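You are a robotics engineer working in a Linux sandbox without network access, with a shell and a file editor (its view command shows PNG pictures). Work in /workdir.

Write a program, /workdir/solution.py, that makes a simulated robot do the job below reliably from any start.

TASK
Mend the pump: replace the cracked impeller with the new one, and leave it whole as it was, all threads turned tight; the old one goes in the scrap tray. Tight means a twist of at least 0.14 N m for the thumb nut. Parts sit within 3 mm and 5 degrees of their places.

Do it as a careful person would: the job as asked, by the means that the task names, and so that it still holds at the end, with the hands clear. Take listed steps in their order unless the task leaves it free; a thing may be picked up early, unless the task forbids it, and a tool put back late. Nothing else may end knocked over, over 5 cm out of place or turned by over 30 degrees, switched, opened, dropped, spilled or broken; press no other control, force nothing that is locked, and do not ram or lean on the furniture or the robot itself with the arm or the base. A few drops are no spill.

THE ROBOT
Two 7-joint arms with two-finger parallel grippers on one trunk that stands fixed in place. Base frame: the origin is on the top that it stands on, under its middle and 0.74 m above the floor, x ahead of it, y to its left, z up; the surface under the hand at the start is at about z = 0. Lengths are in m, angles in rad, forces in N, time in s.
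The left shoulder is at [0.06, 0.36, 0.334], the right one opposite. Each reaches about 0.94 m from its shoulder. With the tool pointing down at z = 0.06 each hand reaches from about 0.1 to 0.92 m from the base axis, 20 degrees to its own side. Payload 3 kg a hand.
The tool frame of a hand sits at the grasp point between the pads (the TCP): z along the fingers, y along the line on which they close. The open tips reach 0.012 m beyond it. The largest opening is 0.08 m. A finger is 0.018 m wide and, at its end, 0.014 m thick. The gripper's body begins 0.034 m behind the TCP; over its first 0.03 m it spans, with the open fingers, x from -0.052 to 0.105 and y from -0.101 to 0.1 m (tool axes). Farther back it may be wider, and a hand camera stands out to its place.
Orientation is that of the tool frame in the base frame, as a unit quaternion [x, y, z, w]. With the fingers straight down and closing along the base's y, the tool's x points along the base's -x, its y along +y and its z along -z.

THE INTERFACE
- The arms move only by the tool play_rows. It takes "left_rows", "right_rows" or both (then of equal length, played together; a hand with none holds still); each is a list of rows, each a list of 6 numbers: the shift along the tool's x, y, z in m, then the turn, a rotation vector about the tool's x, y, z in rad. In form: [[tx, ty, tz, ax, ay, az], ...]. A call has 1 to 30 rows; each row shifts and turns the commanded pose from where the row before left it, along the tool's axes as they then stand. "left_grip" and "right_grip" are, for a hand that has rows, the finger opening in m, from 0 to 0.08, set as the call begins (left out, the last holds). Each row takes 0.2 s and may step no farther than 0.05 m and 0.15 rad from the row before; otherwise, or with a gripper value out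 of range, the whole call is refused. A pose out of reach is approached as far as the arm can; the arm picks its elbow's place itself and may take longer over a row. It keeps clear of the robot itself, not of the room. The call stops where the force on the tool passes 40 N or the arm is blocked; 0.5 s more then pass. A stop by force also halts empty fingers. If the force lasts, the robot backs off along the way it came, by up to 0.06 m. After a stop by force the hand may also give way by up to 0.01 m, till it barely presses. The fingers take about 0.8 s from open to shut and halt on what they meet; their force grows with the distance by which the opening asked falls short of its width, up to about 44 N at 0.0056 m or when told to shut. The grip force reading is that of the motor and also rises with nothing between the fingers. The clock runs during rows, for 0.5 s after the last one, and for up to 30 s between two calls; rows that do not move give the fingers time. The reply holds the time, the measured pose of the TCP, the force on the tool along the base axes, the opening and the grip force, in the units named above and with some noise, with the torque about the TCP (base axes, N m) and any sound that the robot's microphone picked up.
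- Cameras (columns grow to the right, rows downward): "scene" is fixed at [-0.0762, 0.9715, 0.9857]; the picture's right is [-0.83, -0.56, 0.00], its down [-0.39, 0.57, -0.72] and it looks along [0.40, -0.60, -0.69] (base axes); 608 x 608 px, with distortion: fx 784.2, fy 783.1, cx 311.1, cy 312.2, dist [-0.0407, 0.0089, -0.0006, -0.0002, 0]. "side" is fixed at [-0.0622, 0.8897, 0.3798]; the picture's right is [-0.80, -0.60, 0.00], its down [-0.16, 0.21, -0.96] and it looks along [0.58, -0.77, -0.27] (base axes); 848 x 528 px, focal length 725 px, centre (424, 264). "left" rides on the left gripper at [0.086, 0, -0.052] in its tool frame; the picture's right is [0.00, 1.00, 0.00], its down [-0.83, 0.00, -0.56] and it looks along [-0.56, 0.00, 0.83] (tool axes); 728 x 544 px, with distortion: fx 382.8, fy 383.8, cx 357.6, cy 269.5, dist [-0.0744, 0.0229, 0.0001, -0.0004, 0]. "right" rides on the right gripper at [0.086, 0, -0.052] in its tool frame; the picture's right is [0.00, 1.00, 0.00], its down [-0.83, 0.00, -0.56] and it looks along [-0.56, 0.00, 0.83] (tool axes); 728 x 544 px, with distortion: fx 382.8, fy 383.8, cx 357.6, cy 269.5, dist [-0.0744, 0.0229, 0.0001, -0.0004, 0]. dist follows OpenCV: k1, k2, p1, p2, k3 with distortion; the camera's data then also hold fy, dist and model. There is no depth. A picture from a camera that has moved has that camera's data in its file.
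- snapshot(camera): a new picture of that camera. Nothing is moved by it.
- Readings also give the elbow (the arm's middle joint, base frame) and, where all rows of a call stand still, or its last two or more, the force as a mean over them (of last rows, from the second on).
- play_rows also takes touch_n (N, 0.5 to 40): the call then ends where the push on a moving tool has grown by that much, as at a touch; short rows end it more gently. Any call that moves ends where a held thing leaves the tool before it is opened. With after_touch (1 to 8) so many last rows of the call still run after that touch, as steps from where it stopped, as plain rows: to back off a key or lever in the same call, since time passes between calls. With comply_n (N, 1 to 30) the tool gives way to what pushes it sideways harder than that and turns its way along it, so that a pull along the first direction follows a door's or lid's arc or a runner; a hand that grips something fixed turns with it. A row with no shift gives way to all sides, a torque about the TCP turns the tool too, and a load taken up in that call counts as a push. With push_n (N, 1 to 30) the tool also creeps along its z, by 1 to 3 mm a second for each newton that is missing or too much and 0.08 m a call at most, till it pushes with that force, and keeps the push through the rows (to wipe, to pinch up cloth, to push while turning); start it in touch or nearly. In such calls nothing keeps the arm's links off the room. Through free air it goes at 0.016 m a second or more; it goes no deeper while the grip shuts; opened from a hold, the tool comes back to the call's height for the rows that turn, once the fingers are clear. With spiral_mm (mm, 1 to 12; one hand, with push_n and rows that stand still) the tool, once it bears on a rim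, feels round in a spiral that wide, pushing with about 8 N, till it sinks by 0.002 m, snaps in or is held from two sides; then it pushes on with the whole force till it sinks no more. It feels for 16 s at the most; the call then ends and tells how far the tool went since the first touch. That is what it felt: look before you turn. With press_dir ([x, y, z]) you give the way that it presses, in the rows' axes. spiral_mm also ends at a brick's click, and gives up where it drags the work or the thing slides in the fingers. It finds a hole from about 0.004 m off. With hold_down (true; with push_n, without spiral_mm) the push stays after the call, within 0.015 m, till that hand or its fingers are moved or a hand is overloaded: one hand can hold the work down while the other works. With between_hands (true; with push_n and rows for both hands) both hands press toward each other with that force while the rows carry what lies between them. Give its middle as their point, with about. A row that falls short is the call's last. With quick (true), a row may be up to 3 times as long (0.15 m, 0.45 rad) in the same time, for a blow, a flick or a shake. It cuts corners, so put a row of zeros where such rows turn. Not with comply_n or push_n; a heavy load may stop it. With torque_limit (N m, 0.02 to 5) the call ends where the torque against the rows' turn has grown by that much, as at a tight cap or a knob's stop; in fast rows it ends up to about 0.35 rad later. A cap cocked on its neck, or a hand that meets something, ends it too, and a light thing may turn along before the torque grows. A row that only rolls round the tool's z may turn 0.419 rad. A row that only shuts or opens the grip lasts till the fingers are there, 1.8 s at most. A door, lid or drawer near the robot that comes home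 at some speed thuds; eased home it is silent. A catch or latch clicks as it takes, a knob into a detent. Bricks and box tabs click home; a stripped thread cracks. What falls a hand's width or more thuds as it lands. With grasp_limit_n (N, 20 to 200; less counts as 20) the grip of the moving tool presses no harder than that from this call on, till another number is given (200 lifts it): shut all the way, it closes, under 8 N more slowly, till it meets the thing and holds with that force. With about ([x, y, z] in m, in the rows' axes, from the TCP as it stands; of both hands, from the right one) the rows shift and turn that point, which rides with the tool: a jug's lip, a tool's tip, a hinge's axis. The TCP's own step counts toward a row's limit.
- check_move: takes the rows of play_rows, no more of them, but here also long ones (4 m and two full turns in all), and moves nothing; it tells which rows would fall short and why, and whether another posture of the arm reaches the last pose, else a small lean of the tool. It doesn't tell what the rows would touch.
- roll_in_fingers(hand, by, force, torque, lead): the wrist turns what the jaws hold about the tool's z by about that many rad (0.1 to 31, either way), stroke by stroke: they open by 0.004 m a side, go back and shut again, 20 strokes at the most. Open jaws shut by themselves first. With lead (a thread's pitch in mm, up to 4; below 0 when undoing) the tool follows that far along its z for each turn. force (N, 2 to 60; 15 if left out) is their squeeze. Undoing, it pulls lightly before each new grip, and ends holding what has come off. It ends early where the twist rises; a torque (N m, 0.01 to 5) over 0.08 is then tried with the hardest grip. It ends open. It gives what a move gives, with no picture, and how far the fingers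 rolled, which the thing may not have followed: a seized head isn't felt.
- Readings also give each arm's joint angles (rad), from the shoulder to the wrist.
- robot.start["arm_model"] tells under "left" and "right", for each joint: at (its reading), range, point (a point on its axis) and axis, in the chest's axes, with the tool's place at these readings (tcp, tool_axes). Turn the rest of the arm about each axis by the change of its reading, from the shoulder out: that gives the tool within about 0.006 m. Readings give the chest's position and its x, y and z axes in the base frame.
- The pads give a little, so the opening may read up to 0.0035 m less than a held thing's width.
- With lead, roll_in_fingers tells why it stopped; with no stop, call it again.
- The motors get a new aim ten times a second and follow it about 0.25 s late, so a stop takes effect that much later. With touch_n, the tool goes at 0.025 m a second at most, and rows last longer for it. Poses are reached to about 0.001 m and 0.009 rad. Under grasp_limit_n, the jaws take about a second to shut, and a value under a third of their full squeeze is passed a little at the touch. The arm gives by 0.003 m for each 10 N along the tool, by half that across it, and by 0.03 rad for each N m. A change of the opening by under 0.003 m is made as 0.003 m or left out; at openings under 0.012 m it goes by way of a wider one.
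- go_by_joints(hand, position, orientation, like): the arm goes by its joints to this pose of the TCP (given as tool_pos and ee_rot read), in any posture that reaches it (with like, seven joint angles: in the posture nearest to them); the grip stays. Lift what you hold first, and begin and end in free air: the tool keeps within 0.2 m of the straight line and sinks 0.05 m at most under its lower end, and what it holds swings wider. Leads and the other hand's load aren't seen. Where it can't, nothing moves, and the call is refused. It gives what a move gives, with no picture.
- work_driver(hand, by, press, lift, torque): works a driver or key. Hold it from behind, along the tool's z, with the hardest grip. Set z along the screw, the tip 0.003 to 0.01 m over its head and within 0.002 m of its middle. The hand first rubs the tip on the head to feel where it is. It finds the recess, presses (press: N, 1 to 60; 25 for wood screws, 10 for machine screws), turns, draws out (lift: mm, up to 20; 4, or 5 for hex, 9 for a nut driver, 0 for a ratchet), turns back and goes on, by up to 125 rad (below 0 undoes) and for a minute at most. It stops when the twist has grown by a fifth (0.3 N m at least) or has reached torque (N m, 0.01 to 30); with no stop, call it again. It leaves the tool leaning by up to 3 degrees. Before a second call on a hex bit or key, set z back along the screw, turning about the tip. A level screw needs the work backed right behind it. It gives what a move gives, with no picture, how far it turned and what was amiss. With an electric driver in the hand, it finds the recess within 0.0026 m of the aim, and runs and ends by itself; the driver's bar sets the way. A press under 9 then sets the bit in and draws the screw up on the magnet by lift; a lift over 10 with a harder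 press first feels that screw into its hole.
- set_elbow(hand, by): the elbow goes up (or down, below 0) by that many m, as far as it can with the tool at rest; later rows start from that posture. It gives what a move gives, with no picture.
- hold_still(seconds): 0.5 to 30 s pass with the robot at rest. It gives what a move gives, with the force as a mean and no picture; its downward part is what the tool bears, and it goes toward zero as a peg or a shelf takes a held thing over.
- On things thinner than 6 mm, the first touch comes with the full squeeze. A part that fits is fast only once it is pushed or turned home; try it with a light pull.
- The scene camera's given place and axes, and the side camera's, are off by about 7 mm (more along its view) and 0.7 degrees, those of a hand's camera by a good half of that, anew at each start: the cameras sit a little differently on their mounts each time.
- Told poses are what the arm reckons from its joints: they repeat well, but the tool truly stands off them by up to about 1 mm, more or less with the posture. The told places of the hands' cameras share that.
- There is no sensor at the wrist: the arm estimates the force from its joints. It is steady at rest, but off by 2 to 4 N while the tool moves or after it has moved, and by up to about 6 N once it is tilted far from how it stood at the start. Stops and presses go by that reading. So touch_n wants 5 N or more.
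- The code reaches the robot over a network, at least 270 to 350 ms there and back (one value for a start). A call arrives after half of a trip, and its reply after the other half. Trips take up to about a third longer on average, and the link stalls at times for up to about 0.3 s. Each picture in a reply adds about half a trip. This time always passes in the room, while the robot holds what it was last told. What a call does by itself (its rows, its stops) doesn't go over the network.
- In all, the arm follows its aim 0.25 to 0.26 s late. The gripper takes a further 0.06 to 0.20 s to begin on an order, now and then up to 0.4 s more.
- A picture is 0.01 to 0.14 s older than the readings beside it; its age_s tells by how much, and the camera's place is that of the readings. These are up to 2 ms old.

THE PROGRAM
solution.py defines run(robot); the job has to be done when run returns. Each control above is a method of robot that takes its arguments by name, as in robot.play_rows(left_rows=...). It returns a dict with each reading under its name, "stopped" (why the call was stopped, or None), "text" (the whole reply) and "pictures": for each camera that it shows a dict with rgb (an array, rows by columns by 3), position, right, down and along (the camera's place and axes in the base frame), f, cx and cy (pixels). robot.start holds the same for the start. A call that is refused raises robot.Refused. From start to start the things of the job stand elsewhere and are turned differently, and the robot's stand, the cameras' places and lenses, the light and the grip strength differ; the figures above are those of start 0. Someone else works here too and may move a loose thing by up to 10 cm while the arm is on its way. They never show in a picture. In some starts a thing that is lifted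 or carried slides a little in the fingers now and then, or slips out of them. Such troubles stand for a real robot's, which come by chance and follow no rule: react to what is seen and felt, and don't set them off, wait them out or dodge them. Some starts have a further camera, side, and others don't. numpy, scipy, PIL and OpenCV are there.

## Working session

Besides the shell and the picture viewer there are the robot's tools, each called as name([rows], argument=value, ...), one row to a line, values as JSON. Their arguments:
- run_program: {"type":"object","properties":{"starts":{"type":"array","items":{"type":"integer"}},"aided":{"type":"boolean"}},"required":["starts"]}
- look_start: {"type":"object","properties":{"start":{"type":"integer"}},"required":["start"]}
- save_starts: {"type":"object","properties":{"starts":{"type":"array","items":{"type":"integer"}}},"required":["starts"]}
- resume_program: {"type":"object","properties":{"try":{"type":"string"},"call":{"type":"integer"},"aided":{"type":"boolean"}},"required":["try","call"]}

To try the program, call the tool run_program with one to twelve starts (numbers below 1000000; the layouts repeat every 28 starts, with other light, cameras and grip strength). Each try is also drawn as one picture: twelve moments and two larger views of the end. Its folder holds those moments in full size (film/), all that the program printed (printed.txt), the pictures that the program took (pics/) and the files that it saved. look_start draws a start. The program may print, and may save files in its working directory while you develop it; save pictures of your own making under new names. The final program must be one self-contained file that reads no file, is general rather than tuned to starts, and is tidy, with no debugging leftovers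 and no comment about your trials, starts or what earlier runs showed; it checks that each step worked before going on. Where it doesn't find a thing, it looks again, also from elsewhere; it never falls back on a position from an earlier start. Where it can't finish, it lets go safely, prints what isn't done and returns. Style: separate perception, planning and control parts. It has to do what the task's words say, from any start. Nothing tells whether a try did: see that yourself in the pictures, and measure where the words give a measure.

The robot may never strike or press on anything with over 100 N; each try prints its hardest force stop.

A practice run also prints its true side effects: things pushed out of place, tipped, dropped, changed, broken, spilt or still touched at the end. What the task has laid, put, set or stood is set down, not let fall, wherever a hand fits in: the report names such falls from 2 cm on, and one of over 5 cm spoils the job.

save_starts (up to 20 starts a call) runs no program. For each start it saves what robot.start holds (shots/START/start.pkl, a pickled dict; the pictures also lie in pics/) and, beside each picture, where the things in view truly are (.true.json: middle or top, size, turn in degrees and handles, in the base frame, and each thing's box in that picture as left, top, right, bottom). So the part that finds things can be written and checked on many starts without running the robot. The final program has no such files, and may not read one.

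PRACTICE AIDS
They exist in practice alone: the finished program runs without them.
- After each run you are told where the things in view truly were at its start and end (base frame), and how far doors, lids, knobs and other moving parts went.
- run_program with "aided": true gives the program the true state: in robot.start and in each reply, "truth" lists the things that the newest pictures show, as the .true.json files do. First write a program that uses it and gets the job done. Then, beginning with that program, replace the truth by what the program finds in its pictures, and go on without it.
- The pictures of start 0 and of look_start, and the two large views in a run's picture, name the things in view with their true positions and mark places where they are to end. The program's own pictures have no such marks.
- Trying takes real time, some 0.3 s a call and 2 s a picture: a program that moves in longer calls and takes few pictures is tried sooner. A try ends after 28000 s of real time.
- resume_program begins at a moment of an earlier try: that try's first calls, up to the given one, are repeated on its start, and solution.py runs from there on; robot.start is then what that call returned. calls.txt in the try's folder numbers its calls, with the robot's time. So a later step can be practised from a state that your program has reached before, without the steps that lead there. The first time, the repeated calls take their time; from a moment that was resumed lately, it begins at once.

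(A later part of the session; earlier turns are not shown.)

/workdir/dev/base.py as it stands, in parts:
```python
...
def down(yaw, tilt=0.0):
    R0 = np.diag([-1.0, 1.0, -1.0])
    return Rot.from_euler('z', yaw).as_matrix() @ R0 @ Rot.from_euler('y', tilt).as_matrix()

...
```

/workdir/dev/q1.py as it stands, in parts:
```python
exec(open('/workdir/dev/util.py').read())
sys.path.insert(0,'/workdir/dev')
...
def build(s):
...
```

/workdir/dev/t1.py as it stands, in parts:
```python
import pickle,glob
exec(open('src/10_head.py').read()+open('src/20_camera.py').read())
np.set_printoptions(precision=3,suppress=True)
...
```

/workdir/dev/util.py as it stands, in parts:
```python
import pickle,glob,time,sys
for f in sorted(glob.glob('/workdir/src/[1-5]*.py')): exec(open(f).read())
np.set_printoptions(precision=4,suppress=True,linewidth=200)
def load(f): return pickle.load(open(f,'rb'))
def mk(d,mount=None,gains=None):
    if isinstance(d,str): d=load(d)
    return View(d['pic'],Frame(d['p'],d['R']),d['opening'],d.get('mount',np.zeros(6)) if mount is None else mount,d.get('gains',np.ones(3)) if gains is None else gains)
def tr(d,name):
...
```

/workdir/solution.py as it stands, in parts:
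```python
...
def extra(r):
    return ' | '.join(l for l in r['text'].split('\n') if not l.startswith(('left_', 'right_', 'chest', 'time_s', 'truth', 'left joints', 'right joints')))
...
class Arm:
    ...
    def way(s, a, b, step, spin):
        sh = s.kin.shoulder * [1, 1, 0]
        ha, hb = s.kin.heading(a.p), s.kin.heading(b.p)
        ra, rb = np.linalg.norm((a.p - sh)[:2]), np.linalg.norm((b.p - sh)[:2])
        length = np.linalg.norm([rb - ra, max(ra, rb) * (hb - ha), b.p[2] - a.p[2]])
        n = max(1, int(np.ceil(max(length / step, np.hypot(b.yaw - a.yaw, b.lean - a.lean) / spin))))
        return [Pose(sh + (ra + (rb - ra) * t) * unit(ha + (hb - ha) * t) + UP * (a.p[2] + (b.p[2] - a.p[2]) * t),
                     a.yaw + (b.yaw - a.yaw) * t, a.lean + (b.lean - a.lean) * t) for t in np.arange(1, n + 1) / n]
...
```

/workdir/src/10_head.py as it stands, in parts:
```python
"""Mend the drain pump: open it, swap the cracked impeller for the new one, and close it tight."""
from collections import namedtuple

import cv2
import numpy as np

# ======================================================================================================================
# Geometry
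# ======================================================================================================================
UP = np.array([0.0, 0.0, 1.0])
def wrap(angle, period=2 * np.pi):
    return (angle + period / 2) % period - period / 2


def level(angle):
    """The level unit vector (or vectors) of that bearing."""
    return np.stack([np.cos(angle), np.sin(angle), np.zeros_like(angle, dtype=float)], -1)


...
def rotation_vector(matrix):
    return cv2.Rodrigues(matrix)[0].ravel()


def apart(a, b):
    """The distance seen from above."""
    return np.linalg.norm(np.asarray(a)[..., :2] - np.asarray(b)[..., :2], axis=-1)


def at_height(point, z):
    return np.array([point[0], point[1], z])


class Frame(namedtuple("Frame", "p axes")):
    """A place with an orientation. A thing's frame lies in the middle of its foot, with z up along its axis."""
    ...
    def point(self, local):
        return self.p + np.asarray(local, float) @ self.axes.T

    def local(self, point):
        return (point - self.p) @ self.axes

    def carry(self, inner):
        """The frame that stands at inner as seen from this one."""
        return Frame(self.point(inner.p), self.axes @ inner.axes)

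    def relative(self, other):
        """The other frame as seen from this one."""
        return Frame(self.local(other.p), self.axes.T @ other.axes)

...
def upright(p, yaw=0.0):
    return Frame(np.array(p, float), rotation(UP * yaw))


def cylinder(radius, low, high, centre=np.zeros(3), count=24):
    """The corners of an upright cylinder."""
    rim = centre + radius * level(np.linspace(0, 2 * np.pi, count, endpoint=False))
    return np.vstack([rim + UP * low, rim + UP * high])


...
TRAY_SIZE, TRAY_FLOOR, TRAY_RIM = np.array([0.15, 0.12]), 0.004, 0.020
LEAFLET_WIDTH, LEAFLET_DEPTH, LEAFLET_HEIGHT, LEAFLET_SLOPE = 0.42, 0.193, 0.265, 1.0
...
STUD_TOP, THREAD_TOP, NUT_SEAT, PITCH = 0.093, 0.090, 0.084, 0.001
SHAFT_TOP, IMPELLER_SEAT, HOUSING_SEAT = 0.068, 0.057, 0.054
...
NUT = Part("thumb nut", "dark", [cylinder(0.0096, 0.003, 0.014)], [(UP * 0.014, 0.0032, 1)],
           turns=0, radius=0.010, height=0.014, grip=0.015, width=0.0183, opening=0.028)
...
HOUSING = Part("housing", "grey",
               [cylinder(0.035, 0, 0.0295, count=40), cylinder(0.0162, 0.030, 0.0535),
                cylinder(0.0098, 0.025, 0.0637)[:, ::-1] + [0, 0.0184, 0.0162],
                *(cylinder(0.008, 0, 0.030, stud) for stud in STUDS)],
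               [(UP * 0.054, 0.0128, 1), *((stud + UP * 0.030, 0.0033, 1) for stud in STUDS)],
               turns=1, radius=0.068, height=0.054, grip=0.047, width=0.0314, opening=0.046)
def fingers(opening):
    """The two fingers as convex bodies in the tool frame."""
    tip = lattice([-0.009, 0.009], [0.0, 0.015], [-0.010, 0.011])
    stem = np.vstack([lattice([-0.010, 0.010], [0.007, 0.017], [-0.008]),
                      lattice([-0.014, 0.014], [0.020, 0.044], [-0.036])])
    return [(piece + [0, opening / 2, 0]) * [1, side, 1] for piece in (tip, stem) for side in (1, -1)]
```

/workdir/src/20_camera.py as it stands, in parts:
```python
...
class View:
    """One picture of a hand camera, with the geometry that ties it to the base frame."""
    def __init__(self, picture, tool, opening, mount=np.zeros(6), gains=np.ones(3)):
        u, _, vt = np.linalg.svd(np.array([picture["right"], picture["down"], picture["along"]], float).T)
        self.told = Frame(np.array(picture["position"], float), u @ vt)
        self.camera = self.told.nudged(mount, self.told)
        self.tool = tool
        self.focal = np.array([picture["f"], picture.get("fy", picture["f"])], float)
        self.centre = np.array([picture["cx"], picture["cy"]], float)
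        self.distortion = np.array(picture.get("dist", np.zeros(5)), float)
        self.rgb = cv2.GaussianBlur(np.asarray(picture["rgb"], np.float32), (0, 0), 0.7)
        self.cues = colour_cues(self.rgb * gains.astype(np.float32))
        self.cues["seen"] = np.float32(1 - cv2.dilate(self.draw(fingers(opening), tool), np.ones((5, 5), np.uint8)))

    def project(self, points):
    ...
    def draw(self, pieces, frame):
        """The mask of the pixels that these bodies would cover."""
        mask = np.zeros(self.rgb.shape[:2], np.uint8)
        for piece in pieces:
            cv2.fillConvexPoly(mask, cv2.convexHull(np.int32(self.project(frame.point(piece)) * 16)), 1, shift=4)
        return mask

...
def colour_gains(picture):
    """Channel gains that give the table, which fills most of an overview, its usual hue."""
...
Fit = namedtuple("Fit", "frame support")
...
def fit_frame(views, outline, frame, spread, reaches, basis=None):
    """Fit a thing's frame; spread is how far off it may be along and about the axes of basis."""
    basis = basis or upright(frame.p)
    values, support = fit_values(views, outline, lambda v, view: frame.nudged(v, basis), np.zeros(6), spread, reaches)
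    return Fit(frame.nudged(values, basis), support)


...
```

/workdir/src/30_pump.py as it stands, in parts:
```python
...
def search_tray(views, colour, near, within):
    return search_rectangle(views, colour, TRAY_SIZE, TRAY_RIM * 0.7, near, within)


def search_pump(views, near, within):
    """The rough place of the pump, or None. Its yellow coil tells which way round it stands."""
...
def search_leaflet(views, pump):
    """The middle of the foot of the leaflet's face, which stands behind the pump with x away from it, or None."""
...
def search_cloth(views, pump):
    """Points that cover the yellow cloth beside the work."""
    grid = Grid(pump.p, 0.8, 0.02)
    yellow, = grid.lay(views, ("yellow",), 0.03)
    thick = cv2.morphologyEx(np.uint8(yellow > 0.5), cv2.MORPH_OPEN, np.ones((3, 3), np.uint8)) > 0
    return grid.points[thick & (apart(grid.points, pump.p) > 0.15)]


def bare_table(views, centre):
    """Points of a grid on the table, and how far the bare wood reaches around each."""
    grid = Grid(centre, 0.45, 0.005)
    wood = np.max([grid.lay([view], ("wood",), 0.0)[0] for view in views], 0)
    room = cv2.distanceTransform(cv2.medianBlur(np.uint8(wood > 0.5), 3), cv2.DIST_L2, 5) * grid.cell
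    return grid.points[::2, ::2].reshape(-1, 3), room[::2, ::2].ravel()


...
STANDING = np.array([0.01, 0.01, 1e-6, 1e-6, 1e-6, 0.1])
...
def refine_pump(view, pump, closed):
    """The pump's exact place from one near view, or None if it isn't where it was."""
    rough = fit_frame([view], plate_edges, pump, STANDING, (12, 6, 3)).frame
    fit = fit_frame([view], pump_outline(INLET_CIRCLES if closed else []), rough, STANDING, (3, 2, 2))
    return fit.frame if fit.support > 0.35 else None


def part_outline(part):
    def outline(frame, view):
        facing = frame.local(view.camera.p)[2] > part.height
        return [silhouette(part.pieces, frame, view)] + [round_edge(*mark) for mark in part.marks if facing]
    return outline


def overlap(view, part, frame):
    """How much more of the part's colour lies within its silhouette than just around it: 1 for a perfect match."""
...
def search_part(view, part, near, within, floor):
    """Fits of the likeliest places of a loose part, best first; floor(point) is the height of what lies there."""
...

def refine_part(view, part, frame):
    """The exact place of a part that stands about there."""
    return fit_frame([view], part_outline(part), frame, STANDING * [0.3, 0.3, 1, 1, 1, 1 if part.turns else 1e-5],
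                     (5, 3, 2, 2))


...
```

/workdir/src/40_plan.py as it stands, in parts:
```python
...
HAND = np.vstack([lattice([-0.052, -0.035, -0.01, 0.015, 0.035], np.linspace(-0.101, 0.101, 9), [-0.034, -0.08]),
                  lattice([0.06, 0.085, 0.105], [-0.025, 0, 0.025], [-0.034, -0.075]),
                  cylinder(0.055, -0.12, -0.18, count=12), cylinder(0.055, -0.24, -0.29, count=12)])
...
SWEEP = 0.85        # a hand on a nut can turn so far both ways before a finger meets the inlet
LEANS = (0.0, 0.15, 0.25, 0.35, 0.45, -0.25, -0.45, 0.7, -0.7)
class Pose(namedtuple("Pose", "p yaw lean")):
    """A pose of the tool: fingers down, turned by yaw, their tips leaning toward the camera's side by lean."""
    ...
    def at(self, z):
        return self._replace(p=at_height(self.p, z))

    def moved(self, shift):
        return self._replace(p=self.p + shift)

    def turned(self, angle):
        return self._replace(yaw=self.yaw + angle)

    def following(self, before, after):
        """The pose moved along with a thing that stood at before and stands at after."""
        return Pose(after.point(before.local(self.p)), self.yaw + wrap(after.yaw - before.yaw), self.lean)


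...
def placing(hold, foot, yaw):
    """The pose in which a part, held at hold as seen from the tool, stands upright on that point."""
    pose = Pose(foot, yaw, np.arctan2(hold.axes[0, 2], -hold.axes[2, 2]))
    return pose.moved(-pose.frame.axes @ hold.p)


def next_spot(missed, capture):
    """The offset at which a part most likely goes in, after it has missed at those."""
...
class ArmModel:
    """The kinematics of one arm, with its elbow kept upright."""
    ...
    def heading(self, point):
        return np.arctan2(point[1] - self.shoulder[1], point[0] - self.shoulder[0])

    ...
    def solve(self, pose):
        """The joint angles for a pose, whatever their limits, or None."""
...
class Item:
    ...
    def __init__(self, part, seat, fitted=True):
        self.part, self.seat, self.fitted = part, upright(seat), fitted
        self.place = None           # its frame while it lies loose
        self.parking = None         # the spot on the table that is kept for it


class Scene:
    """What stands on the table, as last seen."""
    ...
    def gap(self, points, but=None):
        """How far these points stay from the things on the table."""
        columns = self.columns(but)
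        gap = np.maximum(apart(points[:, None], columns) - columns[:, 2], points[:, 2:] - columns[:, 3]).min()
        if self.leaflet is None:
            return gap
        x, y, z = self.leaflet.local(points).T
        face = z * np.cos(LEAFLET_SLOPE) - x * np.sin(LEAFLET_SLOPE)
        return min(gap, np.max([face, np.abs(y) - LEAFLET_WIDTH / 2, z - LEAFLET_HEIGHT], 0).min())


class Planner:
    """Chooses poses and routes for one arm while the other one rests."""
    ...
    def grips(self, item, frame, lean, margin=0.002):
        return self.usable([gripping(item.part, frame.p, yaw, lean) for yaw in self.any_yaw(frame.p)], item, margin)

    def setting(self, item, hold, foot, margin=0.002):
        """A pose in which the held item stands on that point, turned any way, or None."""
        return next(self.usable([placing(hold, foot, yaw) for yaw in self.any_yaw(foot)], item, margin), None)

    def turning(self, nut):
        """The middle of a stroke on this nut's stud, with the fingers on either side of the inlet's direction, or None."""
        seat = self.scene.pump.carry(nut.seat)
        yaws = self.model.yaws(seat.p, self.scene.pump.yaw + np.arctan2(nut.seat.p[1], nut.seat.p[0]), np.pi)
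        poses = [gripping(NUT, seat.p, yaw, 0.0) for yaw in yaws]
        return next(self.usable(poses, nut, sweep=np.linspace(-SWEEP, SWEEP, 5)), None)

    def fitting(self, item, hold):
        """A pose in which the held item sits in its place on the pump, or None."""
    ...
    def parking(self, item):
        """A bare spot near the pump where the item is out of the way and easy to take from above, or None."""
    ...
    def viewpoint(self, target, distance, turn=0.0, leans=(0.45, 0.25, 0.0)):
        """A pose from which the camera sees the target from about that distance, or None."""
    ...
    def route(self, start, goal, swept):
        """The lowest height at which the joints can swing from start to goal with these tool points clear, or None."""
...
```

```bash
cd /workdir; python - <<'E'
s=open('src/40_plan.py').read()
s=s.replace('''        return min(gap, np.max([face, np.abs(y) - LEAFLET_WIDTH / 2, z - LEAFLET_HEIGHT], 0).min())
''','''        to_wall = self.leaflet.p[0] + LEAFLET_DEPTH + 0.02 - points[:, 0].max()
        return min(gap, to_wall, np.max([face, np.abs(y) - LEAFLET_WIDTH / 2, z - LEAFLET_HEIGHT], 0).min())
''')
s=s.replace('"""How far these points stay from the things on the table."""','"""How far these points stay from the things on the table and from the wall behind the leaflet."""')
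s+='''

def choose_grip(planners, item, frame, suits):
    """The planner and the pose that take the item with the least lean, at best so that suits(planner, hold) is met."""
    planners = sorted(planners, key=lambda planner: abs(apart(planner.model.shoulder, frame.p) - 0.45))
    first = None
    for lean in LEANS:
        for planner in planners:
            for pose in islice(planner.grips(item, frame, lean), None if item.part is HOUSING else 1):
                if suits(planner, pose.frame.relative(frame)):
                    return planner, pose
                first = first or (planner, pose)
    return first
'''
open('src/40_plan.py','w').write(s)
s=open('src/10_head.py').read()
s=s.replace('''from collections import namedtuple

import cv2
import numpy as np
''','''from collections import namedtuple
from itertools import islice

import cv2
import numpy as np
from scipy.spatial.transform import Rotation
''')
open('src/10_head.py','w').write(s)

s=open('src/20_camera.py').read()
s=s.replace('''        self.cues["seen"] = np.float32(1 - cv2.dilate(self.draw(fingers(opening), tool), np.ones((5, 5), np.uint8)))
''','''        self.cues["seen"] = np.ones(self.rgb.shape[:2], np.float32)
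        self.hide(fingers(opening), tool)

    def hide(self, pieces, frame):
        """Leave out of account what these bodies cover."""
        self.cues["seen"] *= 1 - cv2.dilate(self.draw(pieces, frame), np.ones((5, 5), np.uint8))
''')
open('src/20_camera.py','w').write(s)

s=open('src/30_pump.py').read()
i=s.index('def refine_part(')
s=s[:i]+'''def find_part(view, part, near, within, floor):
    """The exact place of a part that stands upright within that distance, or None. The nearest good match counts."""
    spread = STANDING * [0.3, 0.3, 1, 1, 1, 1 if part.turns else 1e-5]
    fits = []
    for rough in search_part(view, part, near, within, floor)[:4]:
        frame, support = fit_frame([view], part_outline(part), rough.frame, spread, (5, 3, 2, 2))
        fits.append(Fit(frame, support + overlap(view, part, frame)))
    good = [fit for fit in fits if fit.support > max(1.05, max(each.support for each in fits) - 0.3)]
    return min((fit.frame for fit in good), key=lambda frame: apart(frame.p, near), default=None)


def refine_held(view, part, hold):
    """The frame, as seen from the tool, of a part that was gripped at hold and may have slid or swung since."""
    def refit(frame):
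        return fit_frame([view], part_outline(part), frame, spread, (4, 3, 2, 2), view.tool)

    spread = np.array([0.0006, 0.0003, 0.002, 0.01, 0.04, 0.02 if part.turns else 1e-6])
    gripped = view.tool.carry(hold)
    fits = [refit(gripped._replace(p=gripped.p - UP * slide)) for slide in np.arange(-0.002, 0.0125, 0.001)]
    best = refit(max(fits, key=lambda fit: fit.support).frame)
    return Fit(view.tool.relative(best.frame), best.support)


def shows_ground(view, colour, centre, radius):
    """Whether what can be seen of that level disc has this colour."""
    disc = np.vstack([cylinder(share * radius, 0, 0, centre) for share in (0.3, 0.65, 1.0)])
    seen = view.at("seen", disc)
    return (view.at(colour, disc) * seen).sum() >= 0.7 * seen.sum()
'''
open('src/30_pump.py','w').write(s)
E
cat > src/50_arm.py <<'E'


# ======================================================================================================================
# Control
# ======================================================================================================================

class Setback(Exception):
    """Something didn't work out that may on another try."""


def needed(value, lack):
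    if value is None:
        raise Setback(lack)
    return value


class Arm:
    """Moves one arm and reads its senses."""

    def __init__(self, robot, hand, planner):
        self.robot, self.hand, self.planner = robot, hand, planner
        self.mount, self.gains = np.zeros(6), None          # of its camera
        self.item = self.hold = None                        # what it carries, and that thing's frame seen from the tool
        self.read(robot.start)
        self.adopt_pose()

    def read(self, reply):
        self.tool = Frame(np.array(reply[self.hand + "_tool_pos"], float),
                          Rotation.from_quat(reply[self.hand + "_ee_rot"]).as_matrix())
        self.joints, self.opening = reply[self.hand + "_joint angles"], reply[self.hand + "_opening"]

    def adopt_pose(self):
        """Take the measured pose for the commanded one, as the robot does after a stop."""
        model, axes = self.planner.model, self.tool.axes
        yaw = model.heading(self.tool.p) - model.sense * self.joints[6]
        yaw += wrap(np.arctan2(-axes[0, 1], axes[1, 1]) - yaw)
        self.command, self.aim = self.tool, Pose(self.tool.p, yaw, np.arctan2(axes[2, 0], -axes[2, 2]))

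    def order(self, control, goal, **arguments):
        """Give one order that ends at goal. Returns whether it ended early, at the touch or twist that it waited for."""
        try:
            reply = control(**arguments)
        except self.robot.Refused as refusal:
            raise Setback(f"a move was refused: {refusal}") from None
        self.read(reply)
        stop = reply["stopped"] or ("out of reach" if "out of reach" in reply["text"] else "")
        if stop and "row's line" not in reply["text"]:
            self.adopt_pose()
        else:
            self.aim = goal.at(self.tool.p[2]) if stop else goal
            self.command = self.aim.frame
        if self.item and self.opening < self.item.part.width / 2:
            self.item.place = upright(at_height(self.tool.carry(self.hold).p, 0))
            lost, self.item = self.item, None
            raise Setback(f"the {lost.part.name} slipped out of the fingers")
        if stop and "asked" not in stop:
            raise Setback(stop)
        return bool(stop)

    def play(self, poses, grip=None, **options):
        """Pass through these poses, a row for each."""
        frames = [self.command] + [pose.frame for pose in poses]
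        steps = [a.relative(b) for a, b in zip(frames, frames[1:])]
        options[self.hand + "_rows"] = [np.r_[step.p, rotation_vector(step.axes)].round(7).tolist() for step in steps]
        if grip is not None:
            options[self.hand + "_grip"] = grip
        return self.order(self.robot.play_rows, poses[-1], **options)

    def slide(self, *goals, step=0.02, **options):
        """Go in straight lines through poses near by."""
        poses = []
        for a, b in zip((self.aim, *goals), goals):
            count = int(np.clip(np.linalg.norm(b.p - a.p) / step + 1, np.hypot(b.yaw - a.yaw, b.lean - a.lean) / 0.1 + 1, 28))
            poses += [Pose(*(x + (y - x) * (i + 1) / count for x, y in zip(a, b))) for i in range(count)]
        return self.play(poses, **options)

    def rise(self, by, step=0.01):
        self.slide(self.aim.moved(UP * by), step=step)

    def lower(self, z, force=6.0, step=0.003):
        """Go straight down to that height or till something pushes back. Returns whether it did."""
        return self.slide(self.aim.at(z), step=step, touch_n=force)

    def come_down(self, z):
        """Go straight down to that height, where nothing should be in the way."""
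        if self.lower(z, 8.0, 0.01) and self.tool.p[2] > z + 0.002:
            self.rise(0.004)
            if self.lower(z, 8.0, 0.01) and self.tool.p[2] > z + 0.002:
                raise Setback("something is in the hand's way")

    def grip(self, opening):
        self.play([self.aim], opening)

    def stroke(self, goal, grip, **options):
        """Set the fingers at the goal's place, then roll to its yaw. Returns whether the twist asked for ended it."""
        start, count = goal._replace(yaw=self.aim.yaw), int(abs(goal.yaw - self.aim.yaw) / 0.4) + 1
        yaws = np.linspace(start.yaw, goal.yaw, count + 1)
        return self.play([start] + [goal._replace(yaw=yaw) for yaw in yaws], grip, **options)

    def travel(self, goal):
        """Go to any pose: up as far as needed, across by the joints, and down."""
        swept = [HAND, *fingers(self.opening), *(self.hold.point(piece) for piece in self.item.part.pieces)] \
            if self.item else [HAND, *fingers(self.opening)]
        height = needed(self.planner.route(self.aim, goal, np.vstack(swept)), "there is no free way for the hand")
        if self.aim.p[2] < height - 0.001:
            self.slide(self.aim.at(height))
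        above = goal.at(max(goal.p[2], height))
        self.order(self.robot.go_by_joints, above, hand=self.hand, position=above.p.tolist(),
                   orientation=Rotation.from_matrix(above.frame.axes).as_quat().tolist(),
                   like=self.planner.model.solve(above).tolist())
        if goal.p[2] < height - 0.001:
            self.come_down(goal.p[2])

    def look(self):
        picture = self.robot.snapshot(camera=self.hand)["pictures"][self.hand]
        if self.gains is None:
            self.gains = colour_gains(picture)
        return View(picture, self.tool, self.opening, self.mount, self.gains)

    def clasp(self, part):
        """Shut the fingers, and check that they have met the part."""
        self.grip(0.0)
        if abs(self.opening - part.width) > 0.003:
            raise Setback(f"the fingers didn't meet the {part.name}")

    def take(self, item, frame):
        """Count the item, which stood at frame when the fingers shut, as carried from now on."""
        self.item, self.hold = item, self.tool.relative(frame)
        item.fitted, item.place = False, None

    def release(self):
        """Open the fingers, which leaves the item where it is, and draw the hand off it."""
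        item, self.item = self.item, None
        item.place = None if item.fitted else self.tool.carry(self.hold)
        self.grip(item.part.opening)
        self.rise(0.035)

    def feel_in(self, rim, depth, capture):
        """Lower the carried part into its seat from the pose in which it stands on the rim. Where it misses, try again
        at the next likeliest spot."""
        self.slide(rim.at(self.aim.p[2]))
        if self.lower(rim.p[2] + 0.003):
            raise Setback(f"the {self.item.part.name} has shifted in the fingers")
        touches, top = [], 0.0
        for _ in range(16):
            missed = [touch for touch in touches if touch[2] > top - depth / 2]
            spot = rim.moved(next_spot(missed, capture) - at_height(self.tool.p - self.aim.p, 0))
            clear = rim.p[2] + top + 0.003
            self.slide(self.aim.at(clear), spot.at(clear), step=0.004)
            self.lower(rim.p[2] - depth - 0.003, step=0.002)
            touches.append(self.tool.p - rim.p)
            if touches[-1][2] < top - depth / 2:
                return
            top = max(top, touches[-1][2])
        raise Setback(f"the {self.item.part.name} doesn't go into its place")

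    def holds_fast(self):
        """Whether the gripped thing withstands a light pull. If it does, the hand gives way again."""
        start, before = self.aim, self.tool.p[2]
        self.rise(0.004, step=0.002)
        if self.tool.p[2] - before > 0.002:
            return False
        self.slide(start, step=0.002)
        return True
E
cat > src/60_job.py <<'E'


class Job:
    """The steps of the repair. Each one checks its result, and raises a Setback if that isn't right."""

    STROKES = round((THREAD_TOP - NUT_SEAT) / PITCH * np.pi / SWEEP)        # from a nut's seat to the thread's end
    CLIMB = PITCH * SWEEP / np.pi                                            # of a nut in one stroke

    def __init__(self, robot):
        self.scene = Scene()
        left, right = ArmModel(robot.start, "left"), ArmModel(robot.start, "right")
        self.arms = [Arm(robot, "left", Planner(left, right, self.scene)),
                     Arm(robot, "right", Planner(right, left, self.scene))]

    # ---- the arms' turns ----

    def rest(self, arm):
        if np.linalg.norm(arm.aim.p - arm.planner.model.rest.p) > 0.01:
            arm.travel(arm.planner.model.rest)

    def engage(self, arm):
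        """Give the table to this arm."""
        self.rest(next(other for other in self.arms if other is not arm))
        return arm

    def main_arm(self):
        """The arm farther from the pump, which has room to work on it from straight above."""
        return self.engage(max(self.arms, key=lambda arm: apart(arm.planner.model.shoulder, self.scene.pump.p)))

    # ---- looking ----

    def overview(self, shift):
        """A picture from each hand, high above the table."""
        for arm in sorted(self.arms, key=lambda arm: -arm.planner.model.sense * arm.aim.p[1]):
            arm.travel(Pose(np.array([0.37, -0.2 * arm.planner.model.sense + shift, 0.33]), 0.0, 0.55))
        return [arm.look() for arm in self.arms]

    def survey(self):
        """Find the pump, the trays and what must be kept clear of."""
        scene, views, middle = self.scene, [], np.array([0.3, 0.0, 0.0])
        for shift in (0.0, 0.08, -0.08):
            views += self.overview(shift)
            pump = search_pump(views, middle, 0.3)
            leaflet = pump and search_leaflet(views, pump)
            trays = {colour: search_tray(views, colour, middle, 0.55) for colour in ("blue", "red")}
            if leaflet and all(trays.values()):
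                scene.pump, scene.leaflet, scene.trays = pump, leaflet, trays
                scene.cloth, scene.table = search_cloth(views, pump), bare_table(views, pump.p)
                scene.new.place = upright(at_height(trays["blue"].p, TRAY_FLOOR))
                return
        raise Setback("the pump, its leaflet and both trays aren't all to be seen")

    def calibrate(self):
        """Learn how each camera sits on its hand, from views all round the pump."""
        for arm in sorted(self.arms, key=lambda arm: apart(arm.planner.model.shoulder, self.scene.pump.p)):
            self.engage(arm)
            views = [self.view_pump(arm)]
            for turn in (-0.8, 0.9, 2.5):
                pose = arm.planner.viewpoint(at_height(self.scene.pump.p, 0.1), 0.105, turn, (0.0, 0.25, -0.25, 0.45))
                if pose:
                    arm.travel(pose)
                    views.append(arm.look())
            (pump, support), mount = calibrate(views, self.scene.pump, 0.01)
            if support < 0.6:
                raise Setback("the views of the pump don't agree")
            self.scene.pump, arm.mount = pump, mount

    def views_around(self, arm, point, distance):
        """Views of a point from above, then from higher up and of what lies around it."""
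        around = [(0.12 * level(angle), 0.2) for angle in np.arange(4) * np.pi / 2]
        for shift, each in [(0, distance), (0, 0.25), *around]:
            pose = arm.planner.viewpoint(point + shift, each)
            if pose:
                arm.travel(pose)
                yield arm.look()

    def view_pump(self, arm):
        """Look for the pump where it last stood and round about. Returns the view that shows it."""
        for view in self.views_around(arm, at_height(self.scene.pump.p, 0.1), 0.12):
            pump = search_pump([view], self.scene.pump.p, 0.15)
            if pump:
                self.scene.pump = pump
                return view
        raise Setback("the pump isn't to be seen")

    def note_trays(self, view):
        for colour, tray in self.scene.trays.items():
            if apart(tray.p, view.camera.p) < 0.2:
                self.scene.trays[colour] = search_tray([view], colour, tray.p, 0.13) or tray

    def locate(self, item):
        """Look for a loose item where it last lay and round about."""
        near = item.place.p
        arm = self.engage(min(self.arms, key=lambda arm: abs(apart(arm.planner.model.shoulder, near) - 0.45)))
        for view in self.views_around(arm, at_height(near, 0), 0.16):
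            self.note_trays(view)
            for other in self.scene.items:
                if other.place and other is not item:
                    view.hide(other.part.pieces, other.place)
            place = find_part(view, item.part, near, 0.25, self.scene.floor)
            if place:
                item.place = place
                return
        raise Setback(f"the {item.part.name} isn't to be seen standing anywhere near")

    def hover(self, arm, pose, height):
        """Go above a pose at the pump and look. Returns the pose as it should be for the pump seen, and the view."""
        before = self.scene.pump
        arm.travel(pose.at(height))
        view = arm.look()
        pump = refine_pump(view, before, self.scene.housing.fitted)
        if pump is None or apart(pump.p, before.p) > 0.006:
            self.scene.pump = refine_pump(self.view_pump(arm), self.scene.pump, self.scene.housing.fitted) or self.scene.pump
            raise Setback("the pump has been moved")
        self.scene.pump = pump
        return pose.following(before, pump), view

    # ---- taking up and setting down ----

    def grip_for(self, item, frame, suits):
        """The arm, engaged, and the pose that take the item from that frame."""
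        planner, pose = needed(choose_grip([arm.planner for arm in self.arms], item, frame, suits),
                               f"no hand can get at the {item.part.name}")
        return self.engage(next(arm for arm in self.arms if arm.planner is planner)), pose

    def pick_up(self, item, suits):
        """Take a loose item, looking at it from just above first. Returns the arm that carries it."""
        if item.doubtful:
            self.locate(item)
        item.doubtful = True
        arm, pose = self.grip_for(item, item.place, suits)
        arm.grip(item.part.opening)
        arm.travel(pose.moved(UP * 0.04))
        place = find_part(arm.look(), item.part, item.place.p, 0.015, self.scene.floor)
        if place is None or apart(place.p, item.place.p) > 0.008:
            raise Setback(f"the {item.part.name} has been moved")
        pose, item.place = pose.moved(place.p - item.place.p), place
        arm.slide(pose.at(arm.aim.p[2]))
        arm.come_down(pose.p[2])
        arm.clasp(item.part)
        arm.take(item, place)
        arm.rise(0.03)
        return arm

    def set_down(self, arm, foot, ground):
        """Stand the carried item on that spot, if the ground is still to be seen there."""
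        item = arm.item
        pose = needed(arm.planner.setting(item, arm.hold, foot), f"the {item.part.name} can't be stood there")
        arm.travel(pose.moved(UP * 0.04))
        view = arm.look()
        view.hide(item.part.pieces, arm.tool.carry(arm.hold))
        if not shows_ground(view, ground, foot, item.part.radius + 0.01):
            return False
        if not arm.lower(pose.p[2] - 0.006):
            raise Setback(f"nothing bears the {item.part.name}")
        arm.release()
        place = find_part(arm.look(), item.part, foot, 0.02, self.scene.floor)
        item.place, item.doubtful = place or upright(foot), place is None
        return True

    def park(self, arm):
        """Stand the carried item on a free spot of the table."""
        item = arm.item
        for _ in range(4):
            if item.parking is None:
                item.parking = needed(arm.planner.parking(item), f"there is no room to put the {item.part.name} down")
            if self.set_down(arm, item.parking, "wood"):
                return
            points, bare = self.scene.table
            self.scene.table, item.parking = (points, np.minimum(bare, apart(points, item.parking))), None
        raise Setback(f"no spot is free for the {item.part.name}")

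    def bring(self, item, height):
        """Carry an item to just above its seat. Returns the arm, and the pose in which the item would sit there."""
        arm = self.pick_up(item, lambda planner, hold: planner.fitting(item, hold))
        pose = needed(arm.planner.fitting(item, arm.hold), f"the {item.part.name} has to be gripped anew")
        pose, view = self.hover(arm, pose, pose.p[2] + height)
        if item.part is NUT:
            return arm, pose
        hold, support = refine_held(view, item.part, arm.hold)
        if support > 0.4:
            slid, arm.hold = np.linalg.norm(hold.p - arm.hold.p), hold
            if slid > 0.0025:
                raise Setback(f"the {item.part.name} has shifted in the fingers")
        seat = self.scene.pump.carry(item.seat)
        turn = wrap(seat.yaw - pose.frame.carry(arm.hold).yaw) if item.part is HOUSING else 0.0
        return arm, placing(arm.hold, seat.p, pose.yaw + turn)

    # ---- the steps ----

    def reserve_parking(self):
        for item in (self.scene.housing, *self.scene.nuts):
            item.parking = self.main_arm().planner.parking(item)

    def come_to_nut(self, nut, angle):
        """Set the open fingers round a nut on its stud, turned by angle. Returns the arm and the middle of a stroke."""
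        arm = self.main_arm()
        arm.grip(NUT.opening)
        middle, _ = self.hover(arm, needed(arm.planner.turning(nut), "the hand has no room to turn a nut"), 0.135)
        arm.slide(middle.at(arm.aim.p[2]))
        arm.come_down(middle.p[2])
        arm.clasp(NUT)
        arm.stroke(middle.turned(angle), NUT.opening)
        return arm, middle

    def remove_nut(self, nut):
        if not nut.fitted:
            return self.stow(nut)
        arm, middle = self.come_to_nut(nut, -SWEEP)
        for count in range(self.STROKES + 12):
            pose = middle.moved(UP * min(count * self.CLIMB, THREAD_TOP - NUT_SEAT))
            arm.stroke(pose.turned(SWEEP), 0.0)
            if abs(arm.opening - NUT.width) > 0.003:
                raise Setback("the fingers have lost the nut")
            if count >= self.STROKES and not arm.holds_fast():
                arm.take(nut, upright(arm.tool.p - UP * NUT.grip))
                arm.rise(0.012)
                return self.park(arm)
            arm.stroke(pose.turned(-SWEEP), NUT.opening)
        raise Setback("the nut doesn't come off")

    def lift_off(self, item, suits):
        """Draw the housing or the impeller straight up from its seat. Returns the arm that carries it."""
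        arm, pose = self.grip_for(item, self.scene.pump.carry(item.seat), suits)
        arm.grip(item.part.opening)
        pose, _ = self.hover(arm, pose, 0.14)
        arm.slide(pose.at(arm.aim.p[2]))
        arm.come_down(pose.p[2])
        arm.clasp(item.part)
        arm.take(item, self.scene.pump.carry(item.seat))
        arm.rise(0.014, step=0.001)
        arm.rise(0.034, step=0.003)
        return arm

    def stow(self, item):
        """See to it that an item that has come off the pump stands on its spot."""
        if item.doubtful:
            self.locate(item)
        if item.parking is None or apart(item.place.p, item.parking) > 0.015:
            self.park(self.pick_up(item, lambda planner, hold: True))

    def remove_housing(self):
        housing = self.scene.housing
        if not housing.fitted:
            return self.stow(housing)
        self.park(self.lift_off(housing, lambda planner, hold: planner.setting(housing, hold, housing.parking)))

    def scrap_impeller(self):
        def suits(planner, hold):
            return planner.setting(old, hold, middle())

        def middle():
            return at_height(self.scene.trays["red"].p, TRAY_FLOOR)

        old = self.scene.old
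        arm = self.lift_off(old, suits) if old.fitted else self.pick_up(old, suits)
        if not self.set_down(arm, middle(), "red"):
            tray = next(filter(None, (search_tray([view], "red", middle(), 0.15)
                                      for view in self.views_around(arm, middle(), 0.2))), None)
            self.scene.trays["red"] = needed(tray, "the scrap tray isn't to be seen")
            if not self.set_down(arm, middle(), "red"):
                raise Setback("the scrap tray has been moved")
        if old.doubtful:
            self.locate(old)
        if (np.abs(self.scene.trays["red"].local(old.place.p)[:2]) > TRAY_SIZE / 2 - 0.015).any():
            raise Setback("the cracked impeller doesn't lie in the scrap tray")

    def fit_impeller(self):
        new = self.scene.new
        arm, seated = self.bring(new, 0.052)
        depth = SHAFT_TOP - IMPELLER_SEAT
        arm.feel_in(seated.moved(UP * depth), depth - 0.002, 0.0009)
        arm.lower(seated.p[2] - 0.012, 18.0, 0.001)
        if arm.tool.p[2] > seated.p[2] + 0.002:
            raise Setback("the new impeller doesn't go home on the shaft")
        new.fitted = True
        arm.release()
        arm.look()

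    def fit_housing(self):
        housing = self.scene.housing
        arm, seated = self.bring(housing, 0.056)
        arm.feel_in(seated.moved(UP * (STUD_TOP - HOUSING_SEAT)), 0.012, 0.0009)
        arm.lower(seated.p[2] - 0.008, 12.0, 0.002)
        if arm.tool.p[2] > seated.p[2] + 0.002:
            raise Setback("the housing doesn't go down onto the pump")
        housing.fitted = True
        arm.release()
        arm.look()

    def fit_nut(self, nut):
        if not nut.fitted:
            arm, middle = self.bring(nut, 0.036)
            arm.slide(middle.at(arm.aim.p[2]))
            arm.stroke(arm.aim.turned(SWEEP), None)
            arm.feel_in(middle.turned(SWEEP).moved(UP * (STUD_TOP - NUT_SEAT - 0.001)), STUD_TOP - THREAD_TOP, 0.0009)
            start = arm.aim.moved(UP * -0.0013)
            arm.stroke(start.turned(-2 * SWEEP), None)
            if not arm.holds_fast():
                raise Setback("the nut hasn't caught its thread")
            nut.fitted, arm.item = True, None
            self.screw_down(arm, middle._replace(p=at_height(start.p, middle.p[2])), start.p[2] - middle.p[2])
        else:
            self.screw_down(*self.come_to_nut(nut, SWEEP), 0.0)

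    def screw_down(self, arm, middle, height):
        """Turn a nut that stands so high over its seat till the twist has risen twice running, then give it a last pull."""
        stops = 0
        for count in range(self.STROKES + 14):
            pose = middle.moved(UP * max(height - count * self.CLIMB, 0.0))
            arm.stroke(pose.turned(SWEEP), NUT.opening)
            stopped = arm.stroke(pose.turned(-SWEEP), 0.0, torque_limit=0.4 if stops == 2 else 0.22)
            if abs(arm.opening - NUT.width) > 0.003:
                raise Setback("the fingers have lost the nut")
            if stops == 2:
                arm.grip(NUT.opening)
                return arm.rise(0.035)
            stops = stops + 1 if stopped else 0
        raise Setback("the nut doesn't draw tight")

    def check_pump(self):
        self.view_pump(self.main_arm())

    def clear_hands(self):
        for arm in self.arms:
            self.rest(arm)

    def recover(self):
        """Put down whatever is carried, open the fingers and draw the hands up."""
        for arm in self.arms:
            if arm.item:
                arm.slide(arm.aim.at(max(arm.aim.p[2], min(arm.aim.p[2] + 0.045, 0.16))), step=0.004)
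                self.park(arm)
            elif arm.aim.p[2] < 0.13:
                arm.grip(min(arm.opening + 0.012, 0.08))
                arm.rise(0.035)

    def steps(self):
        nuts = list(enumerate(self.scene.nuts, 1))
        return [("find the pump and the trays", self.survey),
                ("measure the pump", self.calibrate),
                ("choose where to lay the parts", self.reserve_parking),
                *((f"take off thumb nut {number}", partial(self.remove_nut, nut)) for number, nut in nuts),
                ("take off the housing", self.remove_housing),
                ("put the cracked impeller in the scrap tray", self.scrap_impeller),
                ("fit the new impeller", self.fit_impeller),
                ("put the housing back", self.fit_housing),
                *((f"screw on thumb nut {number}", partial(self.fit_nut, nut)) for number, nut in nuts),
                *((f"tighten thumb nut {number}", partial(self.fit_nut, nut)) for number, nut in nuts),
                ("check the pump", self.check_pump),
                ("draw the hands clear", self.clear_hands)]

    def attempt(self, name, step, tries):
        """Run a step till it works. Returns whether it did."""
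        for count in range(tries):
            try:
                if count:
                    self.recover()
                step()
                return True
            except Setback as setback:
                print(f"{name}: {setback}")
        return False


def run(robot):
    job = Job(robot)
    steps = job.steps()
    for index, (name, step) in enumerate(steps):
        if not job.attempt(name, step, 8):
            job.attempt("let go", job.recover, 3)
            job.attempt("draw the hands clear", job.clear_hands, 2)
            print("Not done: " + "; ".join(name for name, _ in steps[index:]))
            return
    print("The pump is mended.")
E
python - <<'E'
s=open('/workdir/src/10_head.py').read()
s=s.replace('from itertools import islice','from functools import partial\nfrom itertools import islice')
open('/workdir/src/10_head.py','w').write(s)
s=open('/workdir/src/40_plan.py').read()
s=s.replace('''        self.parking = None ''','''        self.doubtful = True        # whether it has to be looked for before it is taken
        self.parking = None ''')
open('/workdir/src/40_plan.py','w').write(s)
s=open('/workdir/src/50_arm.py').read()
s=s.replace("item.fitted, item.place = False, None","item.fitted, item.place, item.doubtful = False, None, True")
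open('/workdir/src/50_arm.py','w').write(s)
E
cat > dev/harness.py <<'E'


# ---- development harness ----
import pickle, time, traceback, sys
np.set_printoptions(precision=4, suppress=True, linewidth=200)
LOG, NOTE = [], open('note.txt', 'w')
def note(*a): print(*a, file=NOTE, flush=True)
class Proxy:
    def __init__(s, robot):
        s.robot, s.start, s.Refused, s.n, s.last, s.pics = robot, robot.start, robot.Refused, 0, robot.start, 0
    def __getattr__(s, name):
        def call(**kw):
            stack = [f.name for f in traceback.extract_stack()[:-1] if f.name not in ('run', '_run', '<module>', 'attempt', 'order', 'play', 'w', 'main', '<genexpr>', 'look', 'inner')]
            s.n += 1
            r = getattr(s.robot, name)(**kw)
            if name != 'snapshot': s.last = r
            s.reply = r
            LOG.append(dict(n=s.n, name=name, kw=kw, stack=stack[-6:], r={k: v for k, v in r.items() if k != 'pictures'}))
            return r
        return call
_order, _look, _attempt, _run = Arm.order, Arm.look, Job.attempt, run
def order(self, control, goal, **kw):
    try: return _order(self, control, goal, **kw)
    finally:
        if LOG: LOG[-1].update(hand=self.hand, goal=(goal.p, goal.yaw, goal.lean), cmd=self.command.p, item=self.item and self.item.part.name, hold=self.item and tuple(self.hold))
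def look(self):
    v = _look(self); P = self.robot; pic = dict(P.reply['pictures'][self.hand])
    pic['rgb'] = cv2.imencode('.png', np.asarray(pic['rgb']))[1]
    sc = self.planner.scene
    pickle.dump(dict(pic=pic, truth=P.reply.get('truth'), p=self.tool.p, R=self.tool.axes, opening=self.opening, mount=self.mount, gains=self.gains,
                     pump=sc.pump and tuple(sc.pump), closed=sc.housing.fitted, item=self.item and self.item.part.name, hold=self.item and tuple(self.hold), stack=LOG[-1]['stack'], hand=self.hand), open('v%04d.pkl' % P.n, 'wb'))
    return v
def attempt(self, name, step, tries):
    P = self.arms[0].robot; note('==', name, 'call', P.n, 't', P.last['time_s'])
    if STOP and name.startswith(STOP): raise StopIteration
    def inner():
        try: step()
        except Setback as e: note('SETBACK call', P.n, e); raise
    try: return _attempt(self, name, inner, tries)
    finally: pickle.dump(LOG, open('log.pkl', 'wb'))
def brief(x):
    if isinstance(x, Fit): return brief(x.frame) + ' s=%.2f' % x.support
    if isinstance(x, Frame): return '%s yaw %.1f tilt %.1f' % (x.p, np.degrees(x.yaw), np.degrees(x.tilt))
    if isinstance(x, tuple): return ' '.join(map(brief, x))
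    return str(x)
def spy(name):
    f = globals()[name]
    def w(*a, **k):
        r = f(*a, **k); note('  ', LOG[-1]['n'], name, getattr(a[1], 'name', a[1] if isinstance(a[1], str) else ''), brief(r)); return r
    globals()[name] = w
for _n in ('search_pump', 'search_tray', 'search_leaflet', 'calibrate', 'refine_pump', 'find_part', 'refine_held', 'shows_ground'): spy(_n)
Arm.order, Arm.look, Job.attempt = order, look, attempt
def run(robot):
    try: _run(Proxy(robot))
    except StopIteration: pass
    finally: pickle.dump(LOG, open('log.pkl', 'wb'))
E
cat > dev/build.sh <<'E'
#!/bin/bash
# build.sh final | build.sh dev [stop-step-prefix] [extra.py]
cd /workdir
cat src/[1-6]*.py > solution.py
if [ "$1" = dev ]; then echo "STOP = '$2'" >> solution.py; cat dev/harness.py >> solution.py; [ -n "$3" ] && cat $3 >> solution.py; fi
python -m py_compile solution.py && wc -l solution.py
E
chmod +x dev/build.sh; python - <<'E'
s=open('/workdir/dev/util.py').read()
s=s.replace("[1-5]*.py","[1-6]*.py").replace("def load(f): return pickle.load(open(f,'rb'))","""def load(f):
    d=pickle.load(open(f,'rb'))
    if isinstance(d,dict) and 'pic' in d and d['pic']['rgb'].ndim<3: d['pic']['rgb']=cv2.imdecode(d['pic']['rgb'],1)
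    return d""")
open('/workdir/dev/util.py','w').write(s)
E
dev/build.sh dev "take off thumb nut 1"; python -m pyflakes solution.py 2>&1 | head
```

```text
1418 solution.py
python3.13: No module named pyflakes
```

run_program(starts=[17,2], aided=true)

```text
start 17: the program ran to its end; ended at 43 s after 22 calls; force stops 0; side effects: none; picture: runs/019_start17/film.png
truly, at the start (base frame, m): pump jig middle [0.175, -0.14, 0.047], turned -79.0 degrees; pump housing middle [0.186, -0.146, 0.081], turned -79.0 degrees; new impeller middle [0.261, 0.191, 0.015], turned -82.0 degrees; thumb nut middle [0.22, -0.131, 0.091], turned -79.0 degrees; thumb nut middle [0.145, -0.106, 0.091], turned -79.0 degrees; thumb nut middle [0.16, -0.184, 0.091], turned -79.0 degrees; scrap top [0.349, -0.338, 0.004], turned -87.0 degrees; pump leaflet middle [0.513, -0.013, 0.133], turned -85.0 degrees; scrap tray middle [0.349, -0.338, 0.01], turned -87.0 degrees
truly, at the end (base frame, m): pump jig middle [0.175, -0.14, 0.047], turned -79.0 degrees; pump housing middle [0.186, -0.146, 0.081], turned -79.0 degrees; new impeller middle [0.261, 0.191, 0.015], turned -82.0 degrees; thumb nut middle [0.22, -0.131, 0.091], turned -79.0 degrees; thumb nut middle [0.145, -0.106, 0.091], turned -79.0 degrees; thumb nut middle [0.16, -0.184, 0.091], turned -79.0 degrees; cracked impeller middle [0.175, -0.14, 0.068], turned -79.0 degrees; scrap top [0.349, -0.338, 0.004], turned -87.0 degrees; scrap tray middle [0.349, -0.338, 0.01], turned -87.0 degrees; spares tray middle [0.276, 0.158, 0.01], turned -82.0 degrees; pump leaflet middle [0.513, -0.013, 0.133], turned -85.0 degrees

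start 2: the program ran to its end; ended at 44 s after 22 calls; force stops 0; side effects: none; picture: runs/019_start2/film.png
truly, at the start (base frame, m): pump jig middle [0.231, 0.074, 0.047], turned -114.0 degrees; pump housing middle [0.237, 0.063, 0.081], turned -114.0 degrees; new impeller middle [0.285, 0.402, 0.015], turned -122.0 degrees; thumb nut middle [0.273, 0.056, 0.091], turned -114.0 degrees; thumb nut middle [0.226, 0.12, 0.091], turned -114.0 degrees; thumb nut middle [0.194, 0.047, 0.091], turned -114.0 degrees; scrap top [0.298, -0.138, 0.004], turned -96.0 degrees; pump leaflet middle [0.502, 0.168, 0.133], turned -90.0 degrees; yellow t-shirt middle [0.275, 0.614, 0.035], its own corners (two of the hem, then the upper outer ends) [[0.28, 0.694, 0.002], [0.298, 0.618, 0.001], [0.177, 0.597, 0.001], [0.348, 0.674, 0.003]], the middle of its top edge [0.222, 0.522, 0.002], 17% lying open; spares tray middle [0.275, 0.367, 0.01], turned -122.0 degrees; scrap tray middle [0.298, -0.138, 0.01], turned -96.0 degrees
truly, at the end (base frame, m): pump jig middle [0.231, 0.074, 0.047], turned -114.0 degrees; pump housing middle [0.237, 0.063, 0.081], turned -114.0 degrees; new impeller middle [0.285, 0.402, 0.015], turned -122.0 degrees; thumb nut middle [0.273, 0.056, 0.091], turned -114.0 degrees; thumb nut middle [0.226, 0.12, 0.091], turned -114.0 degrees; thumb nut middle [0.194, 0.047, 0.091], turned -114.0 degrees; cracked impeller middle [0.231, 0.074, 0.068], turned -114.0 degrees; scrap top [0.298, -0.138, 0.004], turned -96.0 degrees; scrap tray middle [0.298, -0.138, 0.01], turned -96.0 degrees; pump leaflet middle [0.502, 0.168, 0.133], turned -90.0 degrees; spares tray middle [0.275, 0.367, 0.01], turned -122.0 degrees;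 yellow t-shirt middle [0.275, 0.614, 0.035], its own corners (two of the hem, then the upper outer ends) [[0.28, 0.694, 0.002], [0.298, 0.618, 0.001], [0.177, 0.597, 0.001], [0.348, 0.674, 0.003]], the middle of its top edge [0.222, 0.522, 0.002], 17% lying open
```

```bash
cd /workdir; for s in 17 2; do cat runs/019_start$s/printed.txt runs/019_start$s/note.txt; ls runs/019_start$s; done; wc -l src/*
```

```text
== find the pump and the trays call 0 t 0.0
   4 search_pump  [ 0.1725 -0.132   0.    ] yaw -79.0 tilt 0.0
   4 search_leaflet  [ 0.4175 -0.022   0.    ] yaw 6.0 tilt 0.0
   4 search_tray blue [0.2745 0.1595 0.    ] yaw 98.0 tilt 0.0
   4 search_tray red [ 0.3495 -0.3325  0.    ] yaw 93.0 tilt 0.0
== measure the pump call 4 t 4.3
   7 search_pump  [ 0.17   -0.1375  0.    ] yaw -79.0 tilt 0.0
   13 calibrate  [ 0.1743 -0.1397 -0.    ] yaw -78.7 tilt 0.0 s=0.89 [-0.0026  0.0001  0.0013  0.0002 -0.0094 -0.0017]
   16 search_pump  [ 0.1788 -0.1417  0.    ] yaw -79.0 tilt 0.0
   22 calibrate  [ 0.175  -0.1409 -0.    ] yaw -78.4 tilt 0.0 s=0.86 [-0.0049  0.0022  0.0025  0.0046  0.007  -0.003 ]
== choose where to lay the parts call 22 t 42.8
== take off thumb nut 1 call 22 t 42.8
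calls.txt
film
film.png
log.pkl
note.txt
pics
printed.txt
solution.py
v0003.pkl
v0004.pkl
v0007.pkl
v0009.pkl
v0011.pkl
v0013.pkl
v0016.pkl
v0018.pkl
v0020.pkl
v0022.pkl
== find the pump and the trays call 0 t 0.0
   4 search_pump  [0.233 0.068 0.   ] yaw -114.0 tilt 0.0
   4 search_leaflet  [0.408 0.173 0.   ] yaw 0.0 tilt 0.0
   4 search_tray blue [0.2775 0.3645 0.    ] yaw 59.0 tilt 0.0
   4 search_tray red [ 0.301  -0.1435  0.    ] yaw 84.0 tilt 0.0
== measure the pump call 4 t 4.6
   7 search_pump  [0.2275 0.0725 0.    ] yaw -114.0 tilt 0.0
   13 calibrate  [0.2319 0.074  0.    ] yaw -113.6 tilt 0.0 s=0.77 [ 0.0031 -0.0006  0.0072  0.0041  0.0068 -0.0025]
   16 search_pump  [0.2364 0.0735 0.    ] yaw -114.0 tilt 0.0
   22 calibrate  [ 0.231   0.0739 -0.    ] yaw -113.8 tilt 0.0 s=0.83 [ 0.0056 -0.      0.0023  0.0081 -0.0026  0.003 ]
== choose where to lay the parts call 22 t 43.4
== take off thumb nut 1 call 22 t 43.4
calls.txt
film
film.png
log.pkl
note.txt
pics
printed.txt
solution.py
v0003.pkl
v0004.pkl
v0007.pkl
v0009.pkl
v0011.pkl
v0013.pkl
v0016.pkl
v0018.pkl
v0020.pkl
v0022.pkl
  125 src/10_head.py
  239 src/20_camera.py
  174 src/30_pump.py
  284 src/40_plan.py
  164 src/50_arm.py
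  375 src/60_job.py
 1361 total
```

```bash
cd /workdir; dev/build.sh dev ""
```

```text
1418 solution.py
```

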